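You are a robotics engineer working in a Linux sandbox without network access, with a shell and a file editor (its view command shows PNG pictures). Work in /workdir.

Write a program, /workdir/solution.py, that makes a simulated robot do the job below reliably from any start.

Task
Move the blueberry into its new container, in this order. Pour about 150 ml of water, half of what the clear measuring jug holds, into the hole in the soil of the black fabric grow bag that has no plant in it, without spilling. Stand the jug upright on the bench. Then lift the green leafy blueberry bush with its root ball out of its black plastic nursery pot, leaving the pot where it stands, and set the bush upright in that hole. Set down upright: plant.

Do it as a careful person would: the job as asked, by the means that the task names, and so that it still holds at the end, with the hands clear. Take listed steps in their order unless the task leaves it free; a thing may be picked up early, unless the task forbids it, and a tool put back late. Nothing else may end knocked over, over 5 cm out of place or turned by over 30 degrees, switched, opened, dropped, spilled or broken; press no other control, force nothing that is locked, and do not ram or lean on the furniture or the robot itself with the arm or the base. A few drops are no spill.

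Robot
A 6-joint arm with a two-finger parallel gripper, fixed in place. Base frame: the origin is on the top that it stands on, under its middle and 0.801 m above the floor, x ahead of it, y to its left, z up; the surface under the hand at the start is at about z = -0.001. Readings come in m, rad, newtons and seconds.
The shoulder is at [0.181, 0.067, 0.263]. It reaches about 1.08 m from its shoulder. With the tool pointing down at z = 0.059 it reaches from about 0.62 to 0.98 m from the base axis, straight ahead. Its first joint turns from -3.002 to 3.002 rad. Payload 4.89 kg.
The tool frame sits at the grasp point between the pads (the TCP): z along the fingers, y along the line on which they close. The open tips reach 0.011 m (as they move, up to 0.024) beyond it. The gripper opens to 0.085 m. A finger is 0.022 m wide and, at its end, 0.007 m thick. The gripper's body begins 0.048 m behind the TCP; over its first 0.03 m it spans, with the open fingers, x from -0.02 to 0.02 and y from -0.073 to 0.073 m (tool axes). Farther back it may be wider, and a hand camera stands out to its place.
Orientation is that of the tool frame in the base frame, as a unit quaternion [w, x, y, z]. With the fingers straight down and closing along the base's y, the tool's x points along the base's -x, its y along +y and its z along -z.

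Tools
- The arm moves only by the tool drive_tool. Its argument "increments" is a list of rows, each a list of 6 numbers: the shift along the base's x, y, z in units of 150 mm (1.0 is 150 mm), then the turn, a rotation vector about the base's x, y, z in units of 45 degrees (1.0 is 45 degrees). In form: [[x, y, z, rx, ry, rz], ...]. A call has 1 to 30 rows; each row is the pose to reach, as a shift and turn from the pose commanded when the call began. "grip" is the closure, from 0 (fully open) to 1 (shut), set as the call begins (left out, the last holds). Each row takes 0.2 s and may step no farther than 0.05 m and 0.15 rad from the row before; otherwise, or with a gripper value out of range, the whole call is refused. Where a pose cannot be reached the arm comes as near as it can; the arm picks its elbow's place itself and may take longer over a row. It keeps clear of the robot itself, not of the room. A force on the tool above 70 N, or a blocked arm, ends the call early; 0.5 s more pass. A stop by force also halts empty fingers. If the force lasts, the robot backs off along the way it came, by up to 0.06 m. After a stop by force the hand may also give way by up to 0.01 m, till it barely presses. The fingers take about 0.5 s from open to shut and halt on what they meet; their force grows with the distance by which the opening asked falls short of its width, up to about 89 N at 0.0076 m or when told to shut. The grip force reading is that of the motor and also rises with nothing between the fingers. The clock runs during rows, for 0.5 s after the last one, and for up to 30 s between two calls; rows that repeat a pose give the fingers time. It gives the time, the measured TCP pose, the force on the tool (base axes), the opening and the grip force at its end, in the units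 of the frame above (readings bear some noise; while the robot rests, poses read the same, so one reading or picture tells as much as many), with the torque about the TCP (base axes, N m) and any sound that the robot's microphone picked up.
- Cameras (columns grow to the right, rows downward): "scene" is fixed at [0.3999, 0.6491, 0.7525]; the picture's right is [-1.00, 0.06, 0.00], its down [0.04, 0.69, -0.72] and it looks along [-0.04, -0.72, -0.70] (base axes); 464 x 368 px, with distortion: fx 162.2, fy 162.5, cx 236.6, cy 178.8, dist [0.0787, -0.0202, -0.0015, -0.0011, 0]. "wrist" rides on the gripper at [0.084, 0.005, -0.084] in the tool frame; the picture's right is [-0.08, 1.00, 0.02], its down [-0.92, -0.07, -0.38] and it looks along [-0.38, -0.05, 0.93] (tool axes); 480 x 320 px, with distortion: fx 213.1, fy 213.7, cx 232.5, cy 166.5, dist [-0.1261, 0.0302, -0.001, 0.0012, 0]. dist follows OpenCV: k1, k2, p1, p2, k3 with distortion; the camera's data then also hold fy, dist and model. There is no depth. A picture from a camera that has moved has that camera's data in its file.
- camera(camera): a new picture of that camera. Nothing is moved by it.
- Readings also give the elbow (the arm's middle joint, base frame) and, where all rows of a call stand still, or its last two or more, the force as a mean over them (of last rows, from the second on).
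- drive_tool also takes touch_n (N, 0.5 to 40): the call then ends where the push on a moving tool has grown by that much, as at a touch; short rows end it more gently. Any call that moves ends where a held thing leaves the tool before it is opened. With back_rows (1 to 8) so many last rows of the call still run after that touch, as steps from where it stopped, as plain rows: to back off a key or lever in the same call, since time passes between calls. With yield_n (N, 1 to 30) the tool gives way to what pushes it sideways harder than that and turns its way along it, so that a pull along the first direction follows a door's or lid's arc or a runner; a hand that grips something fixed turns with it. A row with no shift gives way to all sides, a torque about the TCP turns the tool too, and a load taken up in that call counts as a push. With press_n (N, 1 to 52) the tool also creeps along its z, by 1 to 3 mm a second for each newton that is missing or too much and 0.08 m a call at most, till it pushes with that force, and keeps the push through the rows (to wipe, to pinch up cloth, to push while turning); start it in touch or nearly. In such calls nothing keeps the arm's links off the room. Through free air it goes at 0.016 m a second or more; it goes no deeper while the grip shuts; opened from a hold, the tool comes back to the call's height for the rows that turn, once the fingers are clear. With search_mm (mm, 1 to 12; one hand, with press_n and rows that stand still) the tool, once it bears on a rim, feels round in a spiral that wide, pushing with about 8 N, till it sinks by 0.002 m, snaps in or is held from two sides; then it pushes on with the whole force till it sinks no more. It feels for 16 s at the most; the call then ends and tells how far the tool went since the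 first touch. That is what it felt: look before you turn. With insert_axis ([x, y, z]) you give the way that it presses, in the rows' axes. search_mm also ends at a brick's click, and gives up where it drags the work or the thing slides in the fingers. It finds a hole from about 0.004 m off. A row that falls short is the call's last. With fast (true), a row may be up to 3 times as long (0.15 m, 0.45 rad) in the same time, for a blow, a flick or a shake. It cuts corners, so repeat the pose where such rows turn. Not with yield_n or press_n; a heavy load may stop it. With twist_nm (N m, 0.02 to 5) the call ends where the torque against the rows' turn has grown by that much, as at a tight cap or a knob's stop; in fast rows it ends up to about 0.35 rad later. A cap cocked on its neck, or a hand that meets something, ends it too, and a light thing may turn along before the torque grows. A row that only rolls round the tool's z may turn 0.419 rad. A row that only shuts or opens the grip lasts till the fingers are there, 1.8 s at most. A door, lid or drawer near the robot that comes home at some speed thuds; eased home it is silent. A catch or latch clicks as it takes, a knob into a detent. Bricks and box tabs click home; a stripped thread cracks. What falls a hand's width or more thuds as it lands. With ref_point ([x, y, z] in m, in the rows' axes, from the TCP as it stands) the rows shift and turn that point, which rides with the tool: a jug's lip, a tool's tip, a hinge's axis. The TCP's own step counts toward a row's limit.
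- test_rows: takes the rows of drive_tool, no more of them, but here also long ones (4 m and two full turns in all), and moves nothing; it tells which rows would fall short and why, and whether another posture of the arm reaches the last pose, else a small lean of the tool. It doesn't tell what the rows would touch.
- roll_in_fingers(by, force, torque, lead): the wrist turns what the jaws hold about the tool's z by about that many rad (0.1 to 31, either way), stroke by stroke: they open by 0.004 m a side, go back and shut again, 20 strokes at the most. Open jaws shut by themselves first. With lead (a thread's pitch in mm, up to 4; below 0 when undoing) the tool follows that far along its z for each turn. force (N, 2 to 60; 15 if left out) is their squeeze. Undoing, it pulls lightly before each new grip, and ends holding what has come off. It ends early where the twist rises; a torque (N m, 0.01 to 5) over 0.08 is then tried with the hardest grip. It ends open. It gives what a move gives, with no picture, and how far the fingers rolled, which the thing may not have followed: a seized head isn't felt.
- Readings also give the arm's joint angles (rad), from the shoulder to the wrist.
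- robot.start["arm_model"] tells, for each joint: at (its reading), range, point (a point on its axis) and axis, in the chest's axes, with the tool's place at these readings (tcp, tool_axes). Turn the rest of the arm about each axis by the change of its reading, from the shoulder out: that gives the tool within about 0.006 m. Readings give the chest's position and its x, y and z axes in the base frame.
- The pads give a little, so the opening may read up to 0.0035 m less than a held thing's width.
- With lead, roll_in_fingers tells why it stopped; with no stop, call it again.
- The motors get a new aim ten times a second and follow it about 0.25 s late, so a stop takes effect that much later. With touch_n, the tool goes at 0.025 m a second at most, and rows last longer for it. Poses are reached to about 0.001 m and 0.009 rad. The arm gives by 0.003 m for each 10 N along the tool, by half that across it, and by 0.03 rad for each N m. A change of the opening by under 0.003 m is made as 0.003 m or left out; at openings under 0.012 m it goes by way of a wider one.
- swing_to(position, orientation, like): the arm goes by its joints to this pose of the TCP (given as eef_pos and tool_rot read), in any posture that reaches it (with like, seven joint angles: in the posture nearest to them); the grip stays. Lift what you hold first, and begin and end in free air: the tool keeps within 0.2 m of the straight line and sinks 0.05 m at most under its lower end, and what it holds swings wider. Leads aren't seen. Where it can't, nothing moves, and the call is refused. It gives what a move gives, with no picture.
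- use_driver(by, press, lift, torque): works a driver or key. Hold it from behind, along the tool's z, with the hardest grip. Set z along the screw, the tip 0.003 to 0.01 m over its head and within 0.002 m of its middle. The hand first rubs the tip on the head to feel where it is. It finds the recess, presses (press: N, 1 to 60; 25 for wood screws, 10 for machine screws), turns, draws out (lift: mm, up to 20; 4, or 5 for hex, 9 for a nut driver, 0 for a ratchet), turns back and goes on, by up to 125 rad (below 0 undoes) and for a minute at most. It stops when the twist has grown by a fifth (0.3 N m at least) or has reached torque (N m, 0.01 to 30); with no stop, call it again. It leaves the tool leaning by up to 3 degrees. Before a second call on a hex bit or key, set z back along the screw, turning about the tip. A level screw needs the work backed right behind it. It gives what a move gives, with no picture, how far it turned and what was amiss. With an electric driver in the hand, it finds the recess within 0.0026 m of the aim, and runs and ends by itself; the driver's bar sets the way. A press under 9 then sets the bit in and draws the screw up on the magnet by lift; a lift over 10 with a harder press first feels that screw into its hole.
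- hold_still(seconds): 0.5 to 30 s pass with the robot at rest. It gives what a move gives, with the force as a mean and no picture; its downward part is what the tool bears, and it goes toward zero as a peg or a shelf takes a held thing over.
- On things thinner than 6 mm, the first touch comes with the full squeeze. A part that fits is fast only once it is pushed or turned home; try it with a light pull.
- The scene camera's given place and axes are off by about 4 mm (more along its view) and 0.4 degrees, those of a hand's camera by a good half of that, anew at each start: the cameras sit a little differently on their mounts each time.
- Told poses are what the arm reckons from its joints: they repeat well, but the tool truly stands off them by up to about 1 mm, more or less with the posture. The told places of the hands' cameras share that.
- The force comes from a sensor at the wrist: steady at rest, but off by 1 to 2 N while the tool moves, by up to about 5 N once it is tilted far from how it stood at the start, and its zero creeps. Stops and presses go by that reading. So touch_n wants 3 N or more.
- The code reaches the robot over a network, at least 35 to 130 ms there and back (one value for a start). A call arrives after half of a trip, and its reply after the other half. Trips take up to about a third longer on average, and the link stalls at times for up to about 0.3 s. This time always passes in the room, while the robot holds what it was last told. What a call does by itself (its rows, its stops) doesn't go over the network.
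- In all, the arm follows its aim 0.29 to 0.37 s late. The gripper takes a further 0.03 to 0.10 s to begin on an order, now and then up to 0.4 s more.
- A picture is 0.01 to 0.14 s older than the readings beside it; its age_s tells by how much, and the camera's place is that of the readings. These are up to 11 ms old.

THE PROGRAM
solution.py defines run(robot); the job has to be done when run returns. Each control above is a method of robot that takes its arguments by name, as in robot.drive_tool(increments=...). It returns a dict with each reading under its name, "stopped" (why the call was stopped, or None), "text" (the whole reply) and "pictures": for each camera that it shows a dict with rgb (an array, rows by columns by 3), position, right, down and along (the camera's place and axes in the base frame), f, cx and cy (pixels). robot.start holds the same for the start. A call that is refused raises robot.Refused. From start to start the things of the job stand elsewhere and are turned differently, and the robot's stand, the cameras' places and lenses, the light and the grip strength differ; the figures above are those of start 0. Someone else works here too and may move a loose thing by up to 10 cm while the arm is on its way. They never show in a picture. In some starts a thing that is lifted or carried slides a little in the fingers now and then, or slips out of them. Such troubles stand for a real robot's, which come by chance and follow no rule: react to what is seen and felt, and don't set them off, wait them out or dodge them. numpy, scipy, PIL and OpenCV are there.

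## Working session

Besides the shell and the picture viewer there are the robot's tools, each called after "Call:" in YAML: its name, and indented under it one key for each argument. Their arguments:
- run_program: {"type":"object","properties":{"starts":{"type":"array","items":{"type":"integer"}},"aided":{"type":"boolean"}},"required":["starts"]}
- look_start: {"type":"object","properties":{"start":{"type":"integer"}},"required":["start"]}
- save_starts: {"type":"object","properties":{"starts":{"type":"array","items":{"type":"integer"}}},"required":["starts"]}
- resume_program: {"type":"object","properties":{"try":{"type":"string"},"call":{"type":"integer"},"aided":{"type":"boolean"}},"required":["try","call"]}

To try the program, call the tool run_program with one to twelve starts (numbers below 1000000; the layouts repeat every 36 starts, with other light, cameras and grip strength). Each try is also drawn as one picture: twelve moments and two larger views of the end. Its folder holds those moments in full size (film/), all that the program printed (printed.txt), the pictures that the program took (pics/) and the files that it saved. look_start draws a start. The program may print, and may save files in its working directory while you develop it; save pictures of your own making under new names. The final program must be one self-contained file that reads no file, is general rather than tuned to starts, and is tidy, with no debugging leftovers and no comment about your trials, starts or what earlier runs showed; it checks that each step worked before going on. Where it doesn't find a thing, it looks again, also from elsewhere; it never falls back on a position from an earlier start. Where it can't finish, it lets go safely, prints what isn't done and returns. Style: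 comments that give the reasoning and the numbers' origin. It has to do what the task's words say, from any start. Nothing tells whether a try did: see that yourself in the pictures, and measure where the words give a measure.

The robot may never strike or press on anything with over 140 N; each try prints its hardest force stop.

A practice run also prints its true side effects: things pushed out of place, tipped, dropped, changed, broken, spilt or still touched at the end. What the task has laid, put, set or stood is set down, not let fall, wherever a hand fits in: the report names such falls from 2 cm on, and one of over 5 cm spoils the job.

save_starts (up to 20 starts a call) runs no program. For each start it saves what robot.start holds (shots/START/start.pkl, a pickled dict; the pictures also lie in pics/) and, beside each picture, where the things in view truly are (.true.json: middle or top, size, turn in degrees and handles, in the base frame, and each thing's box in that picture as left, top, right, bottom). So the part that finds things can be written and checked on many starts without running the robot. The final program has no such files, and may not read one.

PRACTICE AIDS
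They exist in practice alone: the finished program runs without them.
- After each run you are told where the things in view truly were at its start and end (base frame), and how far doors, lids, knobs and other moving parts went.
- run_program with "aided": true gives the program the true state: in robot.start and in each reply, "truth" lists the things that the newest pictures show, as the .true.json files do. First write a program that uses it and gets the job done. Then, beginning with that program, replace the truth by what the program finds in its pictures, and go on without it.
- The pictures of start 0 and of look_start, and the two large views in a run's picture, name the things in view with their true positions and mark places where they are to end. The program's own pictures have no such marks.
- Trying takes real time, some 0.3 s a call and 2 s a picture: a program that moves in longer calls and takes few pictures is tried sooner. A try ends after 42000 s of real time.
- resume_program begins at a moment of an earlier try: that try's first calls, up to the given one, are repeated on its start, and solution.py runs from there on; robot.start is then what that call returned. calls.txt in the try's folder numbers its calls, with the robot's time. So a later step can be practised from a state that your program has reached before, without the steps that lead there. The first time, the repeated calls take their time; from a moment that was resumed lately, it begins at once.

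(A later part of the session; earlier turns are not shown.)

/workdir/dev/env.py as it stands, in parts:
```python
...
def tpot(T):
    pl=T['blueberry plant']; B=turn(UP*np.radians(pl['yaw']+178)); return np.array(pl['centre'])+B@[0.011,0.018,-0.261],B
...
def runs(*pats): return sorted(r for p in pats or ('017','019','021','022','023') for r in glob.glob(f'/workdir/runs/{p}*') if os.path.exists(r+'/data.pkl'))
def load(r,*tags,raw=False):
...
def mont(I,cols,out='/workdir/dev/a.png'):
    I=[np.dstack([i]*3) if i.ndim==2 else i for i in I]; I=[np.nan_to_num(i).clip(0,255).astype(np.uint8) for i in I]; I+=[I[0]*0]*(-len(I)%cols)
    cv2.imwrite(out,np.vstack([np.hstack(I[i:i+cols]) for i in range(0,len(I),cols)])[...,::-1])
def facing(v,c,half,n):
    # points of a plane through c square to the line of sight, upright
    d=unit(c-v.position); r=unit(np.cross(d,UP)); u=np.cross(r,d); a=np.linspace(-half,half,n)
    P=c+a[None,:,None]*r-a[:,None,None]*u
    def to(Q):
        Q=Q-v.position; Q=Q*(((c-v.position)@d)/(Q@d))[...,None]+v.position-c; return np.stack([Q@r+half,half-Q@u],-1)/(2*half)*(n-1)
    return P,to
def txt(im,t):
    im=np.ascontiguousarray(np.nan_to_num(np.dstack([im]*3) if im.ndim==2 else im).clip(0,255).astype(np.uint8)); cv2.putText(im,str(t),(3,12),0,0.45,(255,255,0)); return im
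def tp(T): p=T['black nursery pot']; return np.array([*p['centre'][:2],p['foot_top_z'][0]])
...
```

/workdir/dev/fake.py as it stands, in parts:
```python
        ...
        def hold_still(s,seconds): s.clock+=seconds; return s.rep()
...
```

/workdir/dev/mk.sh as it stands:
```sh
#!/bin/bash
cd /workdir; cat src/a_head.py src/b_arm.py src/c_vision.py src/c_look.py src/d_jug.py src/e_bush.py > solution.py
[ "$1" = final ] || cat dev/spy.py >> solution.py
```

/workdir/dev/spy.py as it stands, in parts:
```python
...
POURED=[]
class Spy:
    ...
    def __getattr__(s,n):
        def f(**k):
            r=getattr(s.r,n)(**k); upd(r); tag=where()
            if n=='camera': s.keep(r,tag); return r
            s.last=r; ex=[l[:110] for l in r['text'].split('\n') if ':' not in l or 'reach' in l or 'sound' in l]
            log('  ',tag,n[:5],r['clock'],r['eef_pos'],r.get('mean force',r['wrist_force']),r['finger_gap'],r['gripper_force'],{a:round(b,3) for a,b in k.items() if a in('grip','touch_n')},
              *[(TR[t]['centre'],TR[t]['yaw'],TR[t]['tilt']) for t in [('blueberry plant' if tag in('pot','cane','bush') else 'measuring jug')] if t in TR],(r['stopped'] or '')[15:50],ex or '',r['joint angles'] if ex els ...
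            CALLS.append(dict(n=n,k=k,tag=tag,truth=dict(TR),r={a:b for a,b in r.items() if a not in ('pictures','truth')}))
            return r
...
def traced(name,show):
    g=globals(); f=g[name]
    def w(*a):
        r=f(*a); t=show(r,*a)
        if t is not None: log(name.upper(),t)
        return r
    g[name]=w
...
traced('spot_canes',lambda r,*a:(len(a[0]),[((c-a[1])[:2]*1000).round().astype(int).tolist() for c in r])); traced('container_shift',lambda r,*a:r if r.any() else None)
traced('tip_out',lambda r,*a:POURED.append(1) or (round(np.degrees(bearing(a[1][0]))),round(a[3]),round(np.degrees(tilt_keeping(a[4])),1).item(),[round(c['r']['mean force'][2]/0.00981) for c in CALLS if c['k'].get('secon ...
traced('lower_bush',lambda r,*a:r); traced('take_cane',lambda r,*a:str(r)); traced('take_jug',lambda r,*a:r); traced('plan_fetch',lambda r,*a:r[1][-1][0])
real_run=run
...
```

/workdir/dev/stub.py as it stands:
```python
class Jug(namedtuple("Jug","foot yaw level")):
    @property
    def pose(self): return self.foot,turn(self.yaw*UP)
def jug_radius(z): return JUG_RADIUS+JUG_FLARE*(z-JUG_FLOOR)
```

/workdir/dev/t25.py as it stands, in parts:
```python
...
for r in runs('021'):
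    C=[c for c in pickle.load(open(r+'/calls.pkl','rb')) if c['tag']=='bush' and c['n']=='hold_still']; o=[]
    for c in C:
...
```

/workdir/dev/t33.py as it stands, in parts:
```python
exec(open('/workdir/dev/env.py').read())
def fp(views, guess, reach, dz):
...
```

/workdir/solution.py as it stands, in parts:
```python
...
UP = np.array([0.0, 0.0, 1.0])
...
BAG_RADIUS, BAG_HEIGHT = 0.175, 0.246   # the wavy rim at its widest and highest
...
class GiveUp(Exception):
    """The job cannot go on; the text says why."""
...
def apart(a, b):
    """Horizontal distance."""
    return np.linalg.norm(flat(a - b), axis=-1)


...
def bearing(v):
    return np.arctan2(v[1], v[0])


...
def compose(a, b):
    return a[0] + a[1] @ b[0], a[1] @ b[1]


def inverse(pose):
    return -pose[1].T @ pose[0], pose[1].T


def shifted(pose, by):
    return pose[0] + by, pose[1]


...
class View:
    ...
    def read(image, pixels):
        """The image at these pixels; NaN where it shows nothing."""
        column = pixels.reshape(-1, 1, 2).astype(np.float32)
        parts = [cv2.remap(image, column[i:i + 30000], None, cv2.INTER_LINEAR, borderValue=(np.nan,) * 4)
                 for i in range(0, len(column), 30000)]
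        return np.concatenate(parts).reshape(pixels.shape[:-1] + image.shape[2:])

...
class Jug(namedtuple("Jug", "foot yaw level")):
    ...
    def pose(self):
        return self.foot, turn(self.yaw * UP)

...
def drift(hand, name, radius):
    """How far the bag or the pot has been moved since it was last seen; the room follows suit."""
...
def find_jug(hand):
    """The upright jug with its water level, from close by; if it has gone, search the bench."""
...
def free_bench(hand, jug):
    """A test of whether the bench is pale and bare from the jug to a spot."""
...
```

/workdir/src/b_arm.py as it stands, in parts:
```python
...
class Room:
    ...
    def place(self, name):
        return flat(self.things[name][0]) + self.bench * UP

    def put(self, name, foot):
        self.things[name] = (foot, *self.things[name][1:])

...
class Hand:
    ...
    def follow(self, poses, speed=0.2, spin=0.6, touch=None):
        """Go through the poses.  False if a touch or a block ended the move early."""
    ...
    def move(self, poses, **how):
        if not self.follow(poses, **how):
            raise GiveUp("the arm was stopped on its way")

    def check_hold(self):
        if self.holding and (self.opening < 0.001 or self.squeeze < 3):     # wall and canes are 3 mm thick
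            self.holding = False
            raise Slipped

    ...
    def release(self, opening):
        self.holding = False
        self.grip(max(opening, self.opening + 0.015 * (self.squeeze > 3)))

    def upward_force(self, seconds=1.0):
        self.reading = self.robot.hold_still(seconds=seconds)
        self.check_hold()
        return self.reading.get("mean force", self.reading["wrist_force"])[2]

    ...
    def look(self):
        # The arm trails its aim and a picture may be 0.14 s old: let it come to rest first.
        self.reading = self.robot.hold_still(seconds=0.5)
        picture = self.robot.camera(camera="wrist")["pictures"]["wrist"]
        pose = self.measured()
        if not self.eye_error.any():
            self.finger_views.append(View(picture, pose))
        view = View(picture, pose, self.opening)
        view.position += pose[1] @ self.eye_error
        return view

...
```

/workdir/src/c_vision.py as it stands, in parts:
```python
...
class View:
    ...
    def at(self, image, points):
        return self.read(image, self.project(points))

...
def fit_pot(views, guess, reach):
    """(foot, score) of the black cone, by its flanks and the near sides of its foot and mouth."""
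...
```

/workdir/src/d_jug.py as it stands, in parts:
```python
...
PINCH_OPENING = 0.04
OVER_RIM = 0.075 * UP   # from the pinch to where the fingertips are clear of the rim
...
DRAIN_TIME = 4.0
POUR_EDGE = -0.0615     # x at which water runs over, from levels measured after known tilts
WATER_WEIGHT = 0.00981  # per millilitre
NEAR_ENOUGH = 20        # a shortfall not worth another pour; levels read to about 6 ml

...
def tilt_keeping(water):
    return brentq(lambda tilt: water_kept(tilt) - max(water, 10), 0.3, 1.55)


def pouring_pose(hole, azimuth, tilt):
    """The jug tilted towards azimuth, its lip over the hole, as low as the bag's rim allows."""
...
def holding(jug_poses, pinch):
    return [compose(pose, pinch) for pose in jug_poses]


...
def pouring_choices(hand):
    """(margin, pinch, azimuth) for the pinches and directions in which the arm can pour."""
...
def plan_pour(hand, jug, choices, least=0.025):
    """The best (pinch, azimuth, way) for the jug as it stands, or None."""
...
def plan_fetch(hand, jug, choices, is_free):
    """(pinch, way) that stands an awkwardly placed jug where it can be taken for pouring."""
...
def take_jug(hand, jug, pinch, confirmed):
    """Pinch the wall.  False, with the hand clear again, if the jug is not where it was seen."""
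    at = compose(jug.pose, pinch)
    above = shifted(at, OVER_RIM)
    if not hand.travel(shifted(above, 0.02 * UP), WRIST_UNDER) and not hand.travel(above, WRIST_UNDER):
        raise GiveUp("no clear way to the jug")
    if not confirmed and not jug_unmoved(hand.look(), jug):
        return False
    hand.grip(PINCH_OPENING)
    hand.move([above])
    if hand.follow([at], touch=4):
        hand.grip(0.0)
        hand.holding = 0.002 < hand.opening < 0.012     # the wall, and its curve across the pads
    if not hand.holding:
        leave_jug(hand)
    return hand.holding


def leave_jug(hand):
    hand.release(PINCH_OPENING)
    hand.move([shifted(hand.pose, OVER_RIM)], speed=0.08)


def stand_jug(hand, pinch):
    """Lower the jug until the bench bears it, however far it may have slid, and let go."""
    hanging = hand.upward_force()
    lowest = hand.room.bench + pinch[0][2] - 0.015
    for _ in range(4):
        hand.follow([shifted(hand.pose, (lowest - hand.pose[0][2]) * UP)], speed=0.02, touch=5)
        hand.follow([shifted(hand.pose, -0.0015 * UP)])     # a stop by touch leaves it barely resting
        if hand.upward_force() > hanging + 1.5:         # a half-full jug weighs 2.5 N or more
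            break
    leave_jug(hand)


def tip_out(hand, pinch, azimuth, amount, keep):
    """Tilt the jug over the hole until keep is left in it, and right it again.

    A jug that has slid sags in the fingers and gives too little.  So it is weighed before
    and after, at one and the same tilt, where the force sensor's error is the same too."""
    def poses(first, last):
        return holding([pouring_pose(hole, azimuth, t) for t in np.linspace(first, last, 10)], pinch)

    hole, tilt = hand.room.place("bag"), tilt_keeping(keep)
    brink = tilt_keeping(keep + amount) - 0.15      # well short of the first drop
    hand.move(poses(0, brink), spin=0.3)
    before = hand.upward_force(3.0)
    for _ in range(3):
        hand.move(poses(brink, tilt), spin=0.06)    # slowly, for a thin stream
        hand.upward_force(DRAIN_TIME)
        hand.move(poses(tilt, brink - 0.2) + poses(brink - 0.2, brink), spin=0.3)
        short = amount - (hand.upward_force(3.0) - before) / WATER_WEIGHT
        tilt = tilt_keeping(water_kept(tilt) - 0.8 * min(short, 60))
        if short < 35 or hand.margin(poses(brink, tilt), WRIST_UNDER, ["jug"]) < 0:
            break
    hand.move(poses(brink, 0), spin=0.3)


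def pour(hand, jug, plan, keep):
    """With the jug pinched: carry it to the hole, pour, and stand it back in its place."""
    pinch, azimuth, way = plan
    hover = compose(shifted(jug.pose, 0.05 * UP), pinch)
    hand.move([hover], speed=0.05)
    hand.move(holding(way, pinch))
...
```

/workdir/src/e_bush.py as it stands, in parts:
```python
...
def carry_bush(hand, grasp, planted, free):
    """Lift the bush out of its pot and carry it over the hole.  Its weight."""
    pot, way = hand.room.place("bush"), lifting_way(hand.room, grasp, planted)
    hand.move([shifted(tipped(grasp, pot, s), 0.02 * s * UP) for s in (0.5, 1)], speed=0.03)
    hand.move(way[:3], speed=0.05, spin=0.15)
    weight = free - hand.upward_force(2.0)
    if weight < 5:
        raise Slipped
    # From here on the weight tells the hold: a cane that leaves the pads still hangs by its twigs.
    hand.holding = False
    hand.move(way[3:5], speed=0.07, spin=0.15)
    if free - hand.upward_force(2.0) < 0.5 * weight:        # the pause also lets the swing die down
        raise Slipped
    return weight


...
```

```bash
cd /workdir && python - <<'E'
def sub(f,a,b):
    s=open(f).read(); assert s.count(a)==1,(f,a); open(f,'w').write(s.replace(a,b))
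f='src/d_jug.py'
sub(f,"WATER_WEIGHT = 0.00981  # per millilitre\n","HALF_JUG_WEIGHT = 2.6   # as the wrist feels it\n")
s=open(f).read()
s=s[:s.index('def stand_jug')]+'''def stand_jug(hand, pinch):
    """Lower the jug until the bench bears it, however far it may have slid, and let go."""
    unloaded = hand.upward_force() + HALF_JUG_WEIGHT / 2
    lowest = hand.room.bench + pinch[0][2] - 0.015
    for _ in range(4):
        hand.follow([shifted(hand.pose, (lowest - hand.pose[0][2]) * UP)], speed=0.02, touch=5)
        hand.follow([shifted(hand.pose, -0.0015 * UP)])     # a stop by touch leaves it barely resting
        if hand.upward_force() > unloaded:
            break
    hand.release(PINCH_OPENING)
    # The squeezed wall may cling to a pad.  A dip parts them, and a short rise tells whether it has.
    resting = hand.pose
    for dip in (0.005, 0.012, 0.02, 0.03):
        hand.follow([shifted(resting, -dip * UP)], touch=10)
        hand.move([shifted(resting, 0.012 * UP)], speed=0.04)
        if hand.upward_force() > unloaded:
            leave_jug(hand)
            return
    hand.move([resting], speed=0.02)
    raise GiveUp("the jug clings to a finger")


def pour(hand, jug, plan, keep):
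    """With the jug pinched: carry it to the hole, tilt it till keep is left, and stand it back."""
    def tilting(first, last):
        return holding([pouring_pose(hand.room.place("bag"), azimuth, tilt)
                        for tilt in np.linspace(first, last, 10)], pinch)

    pinch, azimuth, way = plan
    hover = compose(shifted(jug.pose, 0.05 * UP), pinch)
    brink, steepest = tilt_keeping(jug.water) - 0.15, tilt_keeping(keep)    # brink: short of the first drop
    hand.move([hover], speed=0.05)
    hand.move(holding(way, pinch))
    drift(hand, "bag", BAG_RADIUS)
    hand.move(tilting(0, brink), spin=0.3)
    hand.move(tilting(brink, steepest), spin=0.06)      # slowly, for a thin stream
    hand.rest(DRAIN_TIME)
    hand.move(tilting(steepest, 0), spin=0.3)
    hand.move(holding(way[::-1], pinch))
    hand.move([hover], speed=0.1)
    stand_jug(hand, pinch)


def water_hole(hand):
    """Pour, read the level, and pour again if that was too little."""
    choices = pouring_choices(hand)
    if not choices:
        raise GiveUp("the arm cannot tilt the jug over the hole")
    jug, pours, confirmed = find_jug(hand), 0, False
    full = jug.water
    keep = full - (150 + full / 2) / 2      # between "150 ml" and "half", where they differ
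    for _ in range(10):
        plan, taken = plan_pour(hand, jug, choices), False
        pinch, *_, way = plan or plan_fetch(hand, jug, choices, free_bench(hand, jug))
        try:
            taken = take_jug(hand, jug, pinch, confirmed)
            if taken and plan:
                # A jug that slides also sags in the fingers, so each further pour goes a little steeper.
                pour(hand, jug, plan, keep - 8 * pours)
                pours += 1
            elif taken:
                hand.move(holding(way, pinch), speed=0.06)
                stand_jug(hand, pinch)
        except Slipped:
            leave_jug(hand)
        hand.room.put("jug", compose(hand.pose, inverse(pinch))[0])
        last, jug = jug, find_jug(hand)
        confirmed = not taken and apart(jug.foot, last.foot) < 0.005
        if jug.water < keep + NEAR_ENOUGH:
            return f"Poured {full - jug.water:.0f} ml of {full:.0f} ml and stood the jug on the bench."
    raise GiveUp("the jug could not be held and poured")


'''
open(f,'w').write(s)
sub('src/b_arm.py','''    def upward_force(self, seconds=1.0):
        self.reading = self.robot.hold_still(seconds=seconds)
        self.check_hold()
''','''    def rest(self, seconds):
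        self.reading = self.robot.hold_still(seconds=seconds)
        self.check_hold()

    def upward_force(self, seconds=1.0):
        self.rest(seconds)
''')
sub('src/b_arm.py',"        self.reading = self.robot.hold_still(seconds=0.5)\n","        self.rest(0.5)\n")
sub('src/e_bush.py',"    hand.upward_force(2.0)\n    for _ in range(8)","    hand.rest(2.0)\n    for _ in range(8)")
sub(f,'''            leave_jug(hand)
            return
''','''            hand.move([shifted(resting, OVER_RIM)], speed=0.08)
            return
''')
s=open('dev/spy.py').read(); a=s.index("traced('tip_out'"); b=s.index("traced('lower_bush'")
open('dev/spy.py','w').write(s[:a]+"traced('pour',lambda r,*a:POURED.append(1) or (round(np.degrees(bearing(a[2][0][0]))),round(a[3]),round(np.degrees(tilt_keeping(a[3])),1).item()))\n"+s[b:])
E
dev/mk.sh; python -c "import ast;ast.parse(open('solution.py').read())"; grep -E '^   bush' runs/023_start69/log.txt | cut -c1-200 | head -40
```

```text
   bush drive 161.4 [0.9441, -0.1356, 0.2265] [0.48, -0.69, 1.08] 0.0853 0.1 {'grip': 0.0} ([0.646, -0.469, 0.257], 175.0, 0)   
   bush drive 223.5 [0.4631, -0.3614, 0.3796] [-0.5, 0.0, 0.0] 0.0853 0.0 {} ([0.646, -0.469, 0.257], 175.0, 0)   
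   bush drive 225.0 [0.4631, -0.3614, 0.3795] [-0.54, 0.14, 0.04] 0.02 0.1 {'grip': 0.765} ([0.646, -0.469, 0.257], 175.0, 0)   
   bush hold_ 226.7 [0.4631, -0.3614, 0.3795] [-0.54, 0.17, 0.06] 0.02 0.1 {} ([0.646, -0.469, 0.257], 175.0, 0)   
   bush drive 229.0 [0.4987, -0.3776, 0.3838] [-0.8, -0.1, 0.2] 0.02 0.1 {'touch_n': 3.5} ([0.646, -0.469, 0.257], 175.0, 0)   
   bush drive 232.4 [0.5528, -0.4026, 0.3914] [-1.0, -0.6, 0.7] 0.02 0.0 {'touch_n': 3.5} ([0.646, -0.469, 0.257], 175.0, 0)   
   bush drive 235.7 [0.6071, -0.4274, 0.3991] [-0.8, 0.4, -0.2] 0.02 0.4 {'touch_n': 3.5} ([0.646, -0.469, 0.257], 175.0, 0)   
   bush drive 237.8 [0.6068, -0.4274, 0.3988] [-0.4, 0.06, 0.26] 0.0036 38.9 {'grip': 1.0} ([0.646, -0.468, 0.257], 175.0, 0)   
   bush drive 239.0 [0.6068, -0.4274, 0.3988] [-0.02, 0.0, 0.43] 0.0036 39.4 {'grip': 0.976} ([0.646, -0.468, 0.257], 175.0, 0)   
   bush drive 242.9 [0.679, -0.4604, 0.4381] [0.5, 0.1, -15.9] 0.0 11.7 {} ([0.677, -0.483, 0.263], 158.0, 8)   
   bush drive 244.5 [0.6773, -0.4581, 0.4351] [-6.1, 6.6, 24.2] 0.0 34.3 {} ([0.676, -0.483, 0.261], 160.0, 7)   
   bush drive 247.3 [0.6767, -0.4575, 0.4377] [-2.67, 0.5, -6.86] 0.02 0.1 {'grip': 0.765} ([0.679, -0.48, 0.264], 165.0, 6)   
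   bush drive 250.9 [0.6072, -0.4271, 0.3989] [1.5, 1.6, 0.4] 0.02 1.0 {} ([0.657, -0.469, 0.257], 166.0, 1)   
   bush drive 252.0 [0.6073, -0.4271, 0.3989] [1.43, 1.61, 0.41] 0.02 0.1 {'grip': 0.765} ([0.657, -0.469, 0.257], 166.0, 1)   
   bush drive 253.0 [0.6073, -0.427, 0.3989] [1.39, 1.55, 0.38] 0.02 0.5 {} ([0.657, -0.469, 0.257], 166.0, 1)   
   bush drive 261.7 [0.427, -0.345, 0.3748] [-0.2, -0.3, 0.6] 0.02 0.0 {'touch_n': 3.5} ([0.658, -0.467, 0.257], 166.0, 0)   
   bush drive 263.2 [0.4271, -0.3451, 0.3747] [-0.27, -0.26, 0.66] 0.0848 0.1 {'grip': 0.0} ([0.658, -0.467, 0.257], 166.0, 0)   
   bush drive 331.7 [0.4934, -0.3304, 0.3792] [-0.3, -1.5, 0.4] 0.0848 0.0 {} ([0.658, -0.467, 0.257], 166.0, 0)   
   bush drive 333.2 [0.4939, -0.3301, 0.3791] [0.14, -1.11, 0.45] 0.02 0.1 {'grip': 0.765} ([0.658, -0.467, 0.257], 166.0, 0)   
   bush hold_ 334.9 [0.4939, -0.3301, 0.3791] [0.12, -1.12, 0.46] 0.02 0.0 {} ([0.658, -0.467, 0.257], 166.0, 0)   
   bush drive 337.2 [0.527, -0.3518, 0.3836] [-0.3, -0.5, 0.5] 0.02 0.1 {'touch_n': 3.5} ([0.658, -0.467, 0.257], 166.0, 0)   
   bush drive 340.5 [0.5759, -0.3858, 0.3913] [0.2, -0.3, -0.4] 0.02 0.1 {'touch_n': 3.5} ([0.658, -0.467, 0.257], 166.0, 0)   
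   bush drive 343.9 [0.6252, -0.4192, 0.3986] [-0.1, -0.1, -0.2] 0.02 0.0 {'touch_n': 3.5} ([0.658, -0.466, 0.257], 166.0, 0)   
   bush drive 345.6 [0.6251, -0.4191, 0.3986] [-0.13, -0.73, 0.16] 0.0036 62.8 {'grip': 1.0} ([0.658, -0.465, 0.257], 166.0, 0)   
   bush drive 346.8 [0.6252, -0.419, 0.3987] [0.35, -0.54, -0.01] 0.0036 36.1 {'grip': 0.976} ([0.658, -0.465, 0.257], 166.0, 0)   
   bush drive 350.7 [0.69, -0.4636, 0.4365] [0.0, -0.4, -21.7] 0.0036 36.5 {} ([0.695, -0.495, 0.283], 160.0, 12)   
   bush drive 356.6 [0.6891, -0.4634, 0.6197] [0.2, -0.8, -22.2] 0.0036 36.3 {} ([0.689, -0.496, 0.465], 150.0, 12)   
   bush drive 358.0 [0.69, -0.463, 0.6475] [0.5, -1.5, -22.8] 0.0036 36.3 {} ([0.688, -0.496, 0.492], 148.0, 11)   
   bush hold_ 360.6 [0.6898, -0.4631, 0.648] [0.87, -0.74, -21.96] 0.0036 35.6 {} ([0.688, -0.496, 0.493], 148.0, 11)   
   bush drive 365.4 [0.4708, -0.3514, 0.7083] [1.4, -1.1, -22.0] 0.0036 36.9 {} ([0.458, -0.38, 0.55], 131.0, 12)   
   bush drive 368.3 [0.3356, -0.2827, 0.7084] [2.1, -1.1, -22.7] 0.0031 36.1 {} ([0.32, -0.311, 0.549], 122.0, 11)   
   bush hold_ 370.9 [0.3358, -0.2828, 0.7086] [1.91, -0.88, -22.07] 0.0031 36.2 {} ([0.321, -0.311, 0.549], 122.0, 11)   
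   bush drive 373.7 [0.3354, -0.2822, 0.6182] [2.2, -0.8, -22.2] 0.0031 36.3 {} ([0.32, -0.309, 0.458], 122.0, 12)   
   bush hold_ 376.3 [0.3354, -0.2823, 0.6182] [1.88, -0.94, -22.0] 0.0031 35.7 {} ([0.32, -0.309, 0.458], 122.0, 12)   
   bush drive 383.5 [0.3351, -0.2824, 0.4666] [2.2, -1.0, -15.5] 0.0031 36.1 {'touch_n': 6.726} ([0.321, -0.312, 0.306], 122.0, 11) 5: the force on the tool changed by  
   bush hold_ 385.1 [0.3351, -0.2825, 0.4669] [2.0, -1.17, -16.03] 0.0031 36.0 {} ([0.321, -0.312, 0.306], 122.0, 11)   
   bush drive 386.7 [0.3287, -0.2634, 0.4637] [1.2, -1.2, -14.7] 0.0031 35.7 {} ([0.317, -0.3, 0.304], 121.0, 8)   
   bush hold_ 387.9 [0.3288, -0.2635, 0.4632] [0.99, -0.67, -11.58] 0.0036 35.7 {} ([0.317, -0.3, 0.303], 122.0, 8)   
   bush drive 389.4 [0.3219, -0.2445, 0.459] [2.3, -0.7, -7.2] 0.0031 36.7 {} ([0.313, -0.288, 0.301], 121.0, 6)   
   bush hold_ 390.5 [0.3219, -0.2446, 0.4589] [2.09, -0.45, -6.99] 0.0031 36.1 {} ([0.313, -0.288, 0.301], 121.0, 6)   
```

Call:
run_program:
  starts: [62,63,70,80,82,72,73,74,76,77,78,79]
  aided: true

```text
start 62: the program ran to its end; ended at 393 s after 220 calls; force stops 0; side effects: none; picture: runs/025_start62/film.png
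truly, at the start (base frame, m): measuring jug middle [0.717, 0.023, 0.064], turned 18.0 degrees; open grow bag middle [0.346, -0.287, 0.069], turned -180.0 degrees; potting bench top [0.115, -0.372, -0.008], turned -180.0 degrees; blueberry plant middle [0.677, -0.46, 0.252], turned -180.0 degrees; planting hole top [0.346, -0.286, 0.032], turned -180.0 degrees; grow bag rim middle [0.345, -0.287, 0.185]; black nursery pot middle [0.688, -0.443, 0.085], turned -128.0 degrees
truly, at the end (base frame, m): measuring jug middle [0.713, 0.022, 0.064], turned 15.0 degrees; open grow bag middle [0.345, -0.284, 0.069], turned -179.0 degrees; potting bench top [0.115, -0.372, -0.008], turned -180.0 degrees; blueberry plant middle [0.318, -0.282, 0.292], turned 124.0 degrees; grow bag rim middle [0.344, -0.283, 0.185]
Poured 153 ml of 298 ml and stood the jug on the bench.
Set the bush upright in the hole.

start 63: the program ran to its end; ended at 298 s after 176 calls; force stops 0; side effects: none; picture: runs/025_start63/film.png
truly, at the start (base frame, m): measuring jug middle [0.768, 0.131, 0.065], turned -178.0 degrees; open grow bag middle [0.395, -0.233, 0.069], turned -175.0 degrees; blueberry plant middle [0.74, -0.377, 0.252], turned -175.0 degrees; planting hole top [0.395, -0.232, 0.033], turned -175.0 degrees
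truly, at the end (base frame, m): measuring jug middle [0.768, 0.131, 0.065], turned 179.0 degrees; open grow bag middle [0.397, -0.234, 0.069], turned -176.0 degrees; blueberry plant middle [0.373, -0.242, 0.292], turned 134.0 degrees; grow bag rim middle [0.396, -0.234, 0.185]
Poured 156 ml of 299 ml and stood the jug on the bench.
Set the bush upright in the hole.

start 70: the program ran to its end; ended at 355 s after 207 calls; force stops 0; side effects: none; picture: runs/025_start70/film.png
truly, at the start (base frame, m): measuring jug middle [1.043, -0.067, 0.068], turned -23.0 degrees; open grow bag middle [0.432, -0.321, 0.073], turned 179.0 degrees; potting bench top [0.199, -0.4, -0.004], turned 179.0 degrees; blueberry plant middle [0.758, -0.504, 0.256], turned 178.0 degrees; planting hole top [0.432, -0.321, 0.036], turned 179.0 degrees; grow bag rim middle [0.432, -0.321, 0.189]
truly, at the end (base frame, m): measuring jug middle [0.978, -0.071, 0.068], turned -58.0 degrees; open grow bag middle [0.433, -0.321, 0.073], turned 178.0 degrees; blueberry plant middle [0.407, -0.323, 0.296], turned 131.0 degrees
Poured 164 ml of 300 ml and stood the jug on the bench.
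Set the bush upright in the hole.

start 80: the program ran to its end; ended at 351 s after 202 calls; force stops 0; side effects: none; picture: runs/025_start80/film.png
truly, at the start (base frame, m): measuring jug middle [0.988, -0.206, 0.064], turned -87.0 degrees; open grow bag middle [0.401, -0.254, 0.068], turned -178.0 degrees; potting bench top [0.173, -0.349, -0.009], turned -178.0 degrees; blueberry plant middle [0.737, -0.416, 0.251], turned -178.0 degrees; planting hole top [0.4, -0.254, 0.032], turned -178.0 degrees; grow bag rim middle [0.401, -0.254, 0.184]; bottle cap middle [0.249, -0.673, 0.312], turned -158.0 degrees
truly, at the end (base frame, m): measuring jug middle [0.843, -0.088, 0.064], turned -101.0 degrees; open grow bag middle [0.4, -0.254, 0.068], turned -178.0 degrees; potting bench top [0.173, -0.349, -0.009], turned -178.0 degrees; blueberry plant middle [0.366, -0.258, 0.291], turned 137.0 degrees; grow bag rim middle [0.399, -0.253, 0.184]
Poured 150 ml of 287 ml and stood the jug on the bench.
Set the bush upright in the hole.

start 82: the program ran to its end; ended at 284 s after 169 calls; force stops 0; side effects: none; picture: runs/025_start82/film.png
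truly, at the start (base frame, m): measuring jug middle [0.513, 0.388, 0.067], turned 117.0 degrees; open grow bag middle [0.534, 0.039, 0.071], turned -141.0 degrees; potting bench top [0.408, -0.173, -0.006], turned -141.0 degrees; blueberry plant middle [0.9, 0.111, 0.254], turned -141.0 degrees; planting hole top [0.534, 0.039, 0.034], turned -141.0 degrees; grow bag rim middle [0.533, 0.04, 0.187]; bottle cap middle [0.648, -0.374, 0.315], turned -169.0 degrees
truly, at the end (base frame, m): measuring jug middle [0.515, 0.388, 0.067], turned 108.0 degrees; open grow bag middle [0.533, 0.039, 0.071], turned -142.0 degrees; potting bench top [0.408, -0.173, -0.006], turned -141.0 degrees; blueberry plant middle [0.511, 0.02, 0.294], turned 178.0 degrees; grow bag rim middle [0.532, 0.039, 0.187]
Poured 139 ml of 294 ml and stood the jug on the bench.
Set the bush upright in the hole.

start 72: the program ran to its end; ended at 289 s after 169 calls; force stops 0; side effects: none; picture: runs/025_start72/film.png
truly, at the start (base frame, m): measuring jug middle [0.791, 0.129, 0.072], turned 176.0 degrees; open grow bag middle [0.355, -0.256, 0.076], turned -178.0 degrees; blueberry plant middle [0.692, -0.417, 0.26], turned -178.0 degrees
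truly, at the end (base frame, m): measuring jug middle [0.792, 0.13, 0.072], turned 168.0 degrees; open grow bag middle [0.352, -0.253, 0.076], turned -176.0 degrees; blueberry plant middle [0.324, -0.258, 0.299], turned 129.0 degrees; grow bag rim middle [0.351, -0.253, 0.192]
Poured 152 ml of 296 ml and stood the jug on the bench.
Set the bush upright in the hole.

start 73: the program ran to its end; ended at 286 s after 173 calls; force stops 0; side effects: none; picture: runs/025_start73/film.png
truly, at the start (base frame, m): measuring jug middle [0.927, -0.079, 0.067], turned -179.0 degrees; open grow bag middle [0.384, -0.326, 0.072], turned 180.0 degrees; potting bench top [0.151, -0.409, -0.005], turned 180.0 degrees; blueberry plant middle [0.712, -0.504, 0.255], turned 180.0 degrees; planting hole top [0.383, -0.326, 0.035], turned 180.0 degrees; grow bag rim middle [0.384, -0.325, 0.188]
truly, at the end (base frame, m): measuring jug middle [0.926, -0.079, 0.067], turned -179.0 degrees; open grow bag middle [0.384, -0.328, 0.072], turned -180.0 degrees; blueberry plant middle [0.36, -0.326, 0.295], turned 125.0 degrees; grow bag rim middle [0.383, -0.327, 0.188]
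Poured 153 ml of 287 ml and stood the jug on the bench.
Set the bush upright in the hole.

start 74: the program ran to its end; ended at 301 s after 172 calls; force stops 0; side effects: none; picture: runs/025_start74/film.png
truly, at the start (base frame, m): measuring jug middle [0.706, 0.03, 0.067], turned 156.0 degrees; open grow bag middle [0.411, -0.312, 0.072], turned 178.0 degrees; potting bench top [0.176, -0.388, -0.005], turned 178.0 degrees; blueberry plant middle [0.733, -0.5, 0.255], turned 178.0 degrees; planting hole top [0.41, -0.312, 0.035], turned 178.0 degrees; sack top middle [-0.088, -0.622, 0.327]; pouch top middle [0.056, -0.443, 0.122]; bottle cap middle [0.225, -0.793, 0.315], turned -159.0 degrees; grow bag rim middle [0.41, -0.312, 0.188]
truly, at the end (base frame, m): measuring jug middle [0.706, 0.024, 0.067], turned 166.0 degrees; open grow bag middle [0.408, -0.316, 0.072], turned 176.0 degrees; blueberry plant middle [0.381, -0.308, 0.295], turned 129.0 degrees; grow bag rim middle [0.408, -0.315, 0.188]
Poured 154 ml of 301 ml and stood the jug on the bench.
Set the bush upright in the hole.

start 76: the program ran to its end; ended at 289 s after 171 calls; force stops 0; side effects: none; picture: runs/025_start76/film.png
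truly, at the start (base frame, m): measuring jug middle [0.865, -0.063, 0.063], turned -96.0 degrees; open grow bag middle [0.397, -0.264, 0.067], turned -176.0 degrees; potting bench top [0.172, -0.366, -0.01], turned -176.0 degrees; blueberry plant middle [0.739, -0.414, 0.251], turned -176.0 degrees; planting hole top [0.397, -0.264, 0.031], turned -176.0 degrees; grow bag rim middle [0.397, -0.263, 0.184]
truly, at the end (base frame, m): measuring jug middle [0.867, -0.062, 0.063], turned -86.0 degrees; open grow bag middle [0.395, -0.263, 0.067], turned -177.0 degrees; potting bench top [0.172, -0.366, -0.01], turned -176.0 degrees; blueberry plant middle [0.375, -0.267, 0.291], turned 128.0 degrees; grow bag rim middle [0.394, -0.262, 0.183]
Poured 150 ml of 295 ml and stood the jug on the bench.
Set the bush upright in the hole.

start 77: the program ran to its end; ended at 298 s after 173 calls; force stops 0; side effects: none; picture: runs/025_start77/film.png
truly, at the start (base frame, m): measuring jug middle [0.774, 0.077, 0.066], turned 128.0 degrees; open grow bag middle [0.394, -0.224, 0.07], turned -174.0 degrees; potting bench top [0.172, -0.332, -0.007], turned -174.0 degrees; blueberry plant middle [0.74, -0.365, 0.254], turned -174.0 degrees; planting hole top [0.393, -0.224, 0.034], turned -174.0 degrees; grow bag rim middle [0.393, -0.224, 0.186]
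truly, at the end (base frame, m): measuring jug middle [0.775, 0.076, 0.066], turned 120.0 degrees; open grow bag middle [0.394, -0.225, 0.07], turned -175.0 degrees; potting bench top [0.172, -0.332, -0.007], turned -174.0 degrees; blueberry plant middle [0.368, -0.23, 0.294], turned 135.0 degrees; grow bag rim middle [0.394, -0.225, 0.186]
Poured 146 ml of 296 ml and stood the jug on the bench.
Set the bush upright in the hole.

start 78: the program ran to its end; ended at 285 s after 170 calls; force stops 0; side effects: none; picture: runs/025_start78/film.png
truly, at the start (base frame, m): measuring jug middle [0.92, 0.146, 0.066], turned -73.0 degrees; open grow bag middle [0.436, -0.252, 0.071], turned -175.0 degrees; blueberry plant middle [0.78, -0.398, 0.254], turned -175.0 degrees; planting hole top [0.435, -0.252, 0.034], turned -175.0 degrees; grow bag rim middle [0.435, -0.253, 0.187]
truly, at the end (base frame, m): measuring jug middle [0.92, 0.144, 0.066], turned -74.0 degrees; open grow bag middle [0.434, -0.251, 0.071], turned -174.0 degrees; blueberry plant middle [0.403, -0.256, 0.294], turned 136.0 degrees; grow bag rim middle [0.434, -0.251, 0.187]
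Poured 156 ml of 311 ml and stood the jug on the bench.
Set the bush upright in the hole.

start 79: the program ran to its end; ended at 287 s after 172 calls; force stops 0; side effects: none; picture: runs/025_start79/film.png
truly, at the start (base frame, m): measuring jug middle [0.836, 0.006, 0.07], turned -177.0 degrees; open grow bag middle [0.391, -0.273, 0.074], turned -174.0 degrees; potting bench top [0.17, -0.383, -0.003], turned -174.0 degrees; blueberry plant middle [0.738, -0.41, 0.258], turned -174.0 degrees; planting hole top [0.391, -0.272, 0.038], turned -174.0 degrees; grow bag rim middle [0.39, -0.272, 0.191]
truly, at the end (base frame, m): measuring jug middle [0.835, 0.006, 0.07], turned -178.0 degrees; open grow bag middle [0.391, -0.275, 0.074], turned -175.0 degrees; potting bench top [0.17, -0.383, -0.003], turned -174.0 degrees; blueberry plant middle [0.361, -0.272, 0.298], turned 127.0 degrees; grow bag rim middle [0.39, -0.275, 0.19]
Poured 154 ml of 294 ml and stood the jug on the bench.
Set the bush upright in the hole.
```

```bash
cd /workdir && cat > dev/t34.py <<'E'
exec(open('/workdir/dev/env.py').read())
for r in runs(*sys.argv[1:]):
    C=pickle.load(open(r+'/calls.pkl','rb')); T=C[-1]['truth']
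    pots=[c['truth']['black nursery pot'] for c in C if 'black nursery pot' in c['truth']]
    ball=tpot(T)[0]; hole=np.array(T['open grow bag']['centre'])
    F=max(np.linalg.norm(c['r']['wrist_force']) for c in C); G=max(c['r']['gripper_force'] for c in C if c['tag']=='bush')
    print(r[-11:],'tilt',T['blueberry plant']['tilt'],'off',((ball-hole)[:2]*1000).round(),'z',round(1000*(ball[2]-hole[2]+0.0365)),'pot',(np.subtract(pots[-1]['centre'],pots[0]['centre'])*1000).round(),pots[-1]['yaw']-pots[0]['yaw'],pots[-1]['tilt'],'F',round(F),'G',G,'tcp-plant',round(apart(np.array(C[-1]['r']['eef_pos']),ball),2))
E
python dev/t34.py 025 023_start69; grep -v '^  ' runs/025_start62/log.txt | cut -c1-150 | tail -18; grep -h -E 'FIT_HOLE|FIT_POT|SPOT_BAG' runs/025*/log.txt | sed -E 's/ .*np.float..\(/ /' | cut -c1-14 | sort | awk '{a[$1]=a[$1]" "$2} END{for(k in a)print k,a[k]}'
```

```text
023_start69 tilt 1 off [-7.  1.] z -2 pot [24. -7. 11.] -16.0 8 F 26 G 62.8 tcp-plant 0.29
025_start62 tilt 2 off [-6.  2.] z -2 pot [11. -4. 12.] -2.0 9 F 24 G 72.9 tcp-plant 0.31
025_start63 tilt 2 off [-3. -4.] z -2 pot [10. -1. 12.] -1.0 8 F 23 G 76.8 tcp-plant 0.31
025_start70 tilt 1 off [-5. -0.] z -2 pot [13. -2. 10.] -3.0 8 F 22 G 25.9 tcp-plant 0.39
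025_start72 tilt 1 off [-7. -3.] z -2 pot [11. -6. 11.] -1.0 8 F 20 G 30.1 tcp-plant 0.3
025_start73 tilt 1 off [-3.  3.] z -2 pot [ 9. -7. 13.] -1.0 10 F 24 G 36.6 tcp-plant 0.37
025_start74 tilt 2 off [-6.  9.] z -2 pot [13. -6. 12.] -1.0 9 F 25 G 90.6 tcp-plant 0.36
025_start76 tilt 1 off [ 1. -2.] z 0 pot [14. -2. 10.] -1.0 8 F 25 G 72.0 tcp-plant 0.33
025_start77 tilt 1 off [-5. -1.] z -1 pot [12. -9. 11.] 0.0 8 F 25 G 67.0 tcp-plant 0.29
025_start78 tilt 1 off [-10.  -1.] z -2 pot [18. -9.  9.] -1.0 6 F 23 G 47.6 tcp-plant 0.34
025_start79 tilt 2 off [-9.  4.] z -1 pot [12. -7. 12.] 0.0 9 F 26 G 52.2 tcp-plant 0.32
025_start80 tilt 1 off [-13.   1.] z -2 pot [ 10. -12.  11.] -1.0 8 F 21 G 42.4 tcp-plant 0.32
025_start82 tilt 1 off [-10.  -2.] z -2 pot [12. -1. 11.] -1.0 8 F 27 G 41.6 tcp-plant 0.23
FIT_POT (array([ 0.6899, -0.4434, -0.0075]), np.float64(0.33291713845981796))
CAMERA_ERROR [ 0.0011 -0.0016 -0.001 ]
FIT_JUG (array([ 0.7024,  0.0175, -0.0075]), 18, 298, array([0.41, 4.18]), 4)
JUG_UNMOVED True
TAKE_JUG True
POUR (-65, 148, 69.6)
FIT_JUG (array([ 0.701 ,  0.0169, -0.0073]), 10, 171, array([0.47, 4.74]), 4)
JUG_UNMOVED True
TAKE_JUG True
POUR (-90, 140, 70.1)
FIT_JUG (array([ 0.6988,  0.0174, -0.0072]), 16, 145, array([0.47, 3.99]), 4)
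FIT_HOLE (array([ 0.3462, -0.2831, -0.0072]), np.float32(0.40177375))
FIT_POT (array([ 0.6888, -0.4438, -0.0087]), np.float64(0.35681176320678176))
SPOT_CANES (9, [[-49, 16], [39, -49], [-23, -47], [-30, -21], [70, -44], [27, 25], [-8, 62]])
TAKE_CANE 1.12
LOWER_BUSH True
CROWN_SHARE 0.21977152
CROWN_SHARE 0.8104084
FIT_HOLE  0.247 0.250 0.273 0.292 0.298 0.309 0.324 0.330 0.332 0.338 0.340 0.350 0.366 0.370 0.371 0.377 0.383 0.386 0.393 0.397 0.399 0.401 0.402 0.467
SPOT_BAG  0.284 0.294 0.309 0.334 0.364 0.377 0.390 0.435 0.466 0.472 0.536 0.576
FIT_POT  0.3167 0.3189 0.3329 0.3418 0.3456 0.3466 0.3568 0.3583 0.3641 0.3648 0.3728 0.3742 0.3757 0.3763 0.3828 0.3842 0.3859 0.3935 0.3938 0.3973 0.4007 0.4071 0.4074 0.4079
```

View /workdir/runs/025_start80/film.png

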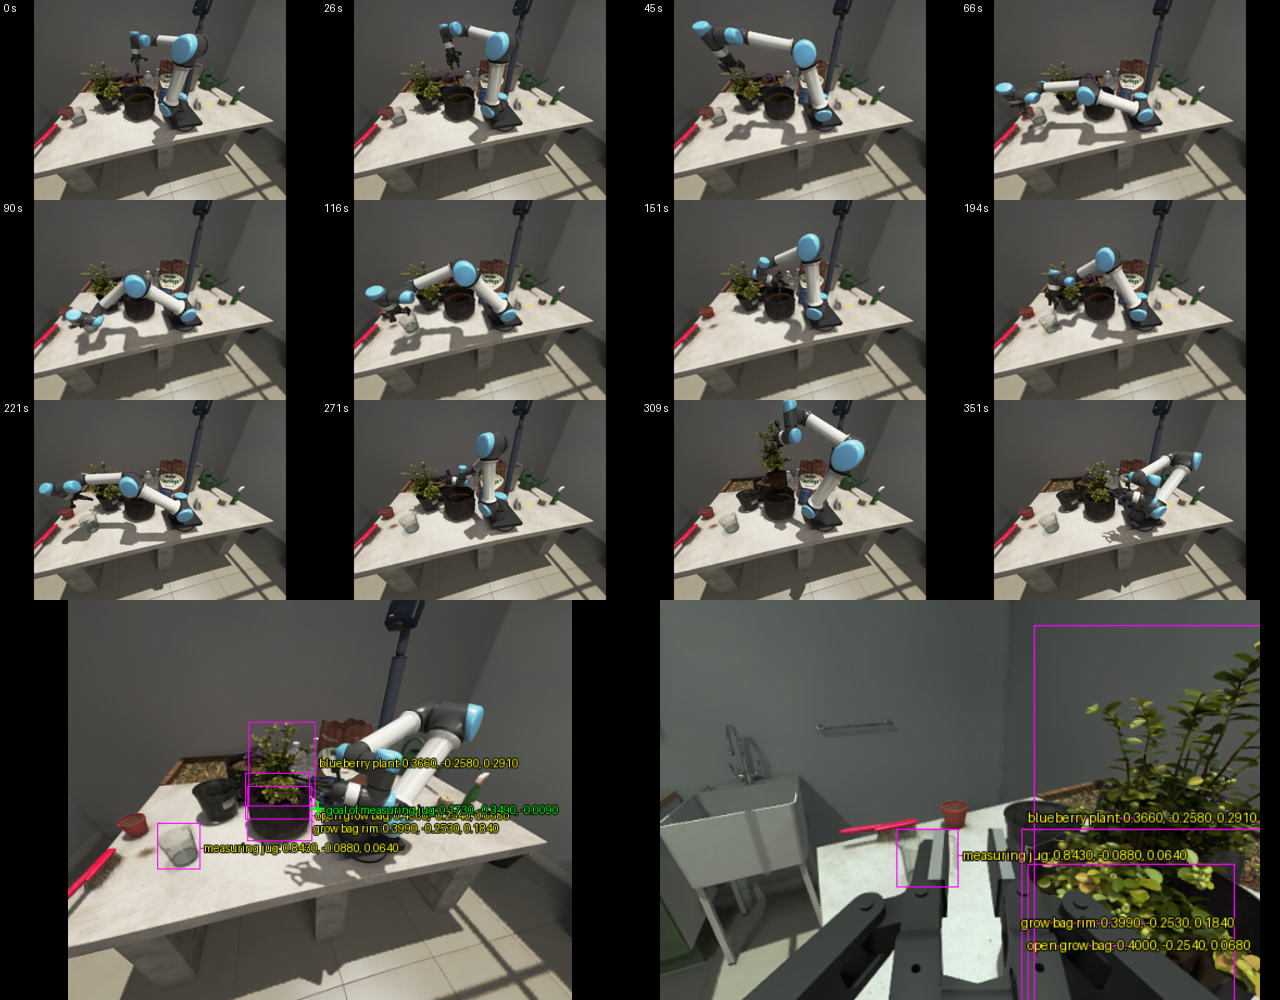

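```bash
cd /workdir && cat > dev/t35.py <<'E'
exec(open('/workdir/dev/env.py').read())
I=[]
for r in runs('025')[:12]:
    C=pickle.load(open(r+'/calls.pkl','rb')); last=None
    for c in C:
        p=c['truth'].get('black nursery pot')
        if p and (last is None or p['centre']!=last[0]['centre']): last=(p,c)
    a=load(r,'start')[0]; b=[v for v in load(r,'bush') if not v.pose][-1]; t=tp(load(r,'cane')[0].T)
    print(r[-2:],'last seen at',last[1]['r']['clock'],'tcp z',last[1]['r']['eef_pos'][2],'end',C[-1]['r']['clock'],'scene fit shift',((fit_pot([b],t,0.04)[0]-fit_pot([a],t,0.04)[0])*1000).round())
    P,_=facing(a,t+0.09*UP,0.19,150)
    I.append(np.vstack([txt(v.at(v.rgb.astype(np.float32),P)*1.5,r[-2:]) for v in (a,b)]))
mont(I,12)
E
python dev/t35.py
```

```text
62 last seen at 331.8 tcp z 0.4333 end 393.0 scene fit shift [3. 3. 7.]
63 last seen at 230.9 tcp z 0.4342 end 298.2 scene fit shift [ 18. -15. -12.]
70 last seen at 287.2 tcp z 0.4375 end 354.9 scene fit shift [ 13. -11.  -5.]
72 last seen at 227.2 tcp z 0.4435 end 288.8 scene fit shift [ 23. -27. -15.]
73 last seen at 220.6 tcp z 0.4407 end 286.0 scene fit shift [-1.  2.  1.]
74 last seen at 235.9 tcp z 0.4385 end 300.4 scene fit shift [ 6. -0.  7.]
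76 last seen at 229.9 tcp z 0.4345 end 288.5 scene fit shift [12.  1. 10.]
77 last seen at 235.6 tcp z 0.4386 end 297.5 scene fit shift [ 6. -8.  2.]
78 last seen at 225.4 tcp z 0.4306 end 284.9 scene fit shift [ 3. -6.  1.]
79 last seen at 226.0 tcp z 0.4386 end 287.2 scene fit shift [ 7. -4.  4.]
80 last seen at 288.6 tcp z 0.4319 end 350.9 scene fit shift [  4. -13.  -1.]
82 last seen at 224.2 tcp z 0.4356 end 283.6 scene fit shift [-3.  5. 11.]
```

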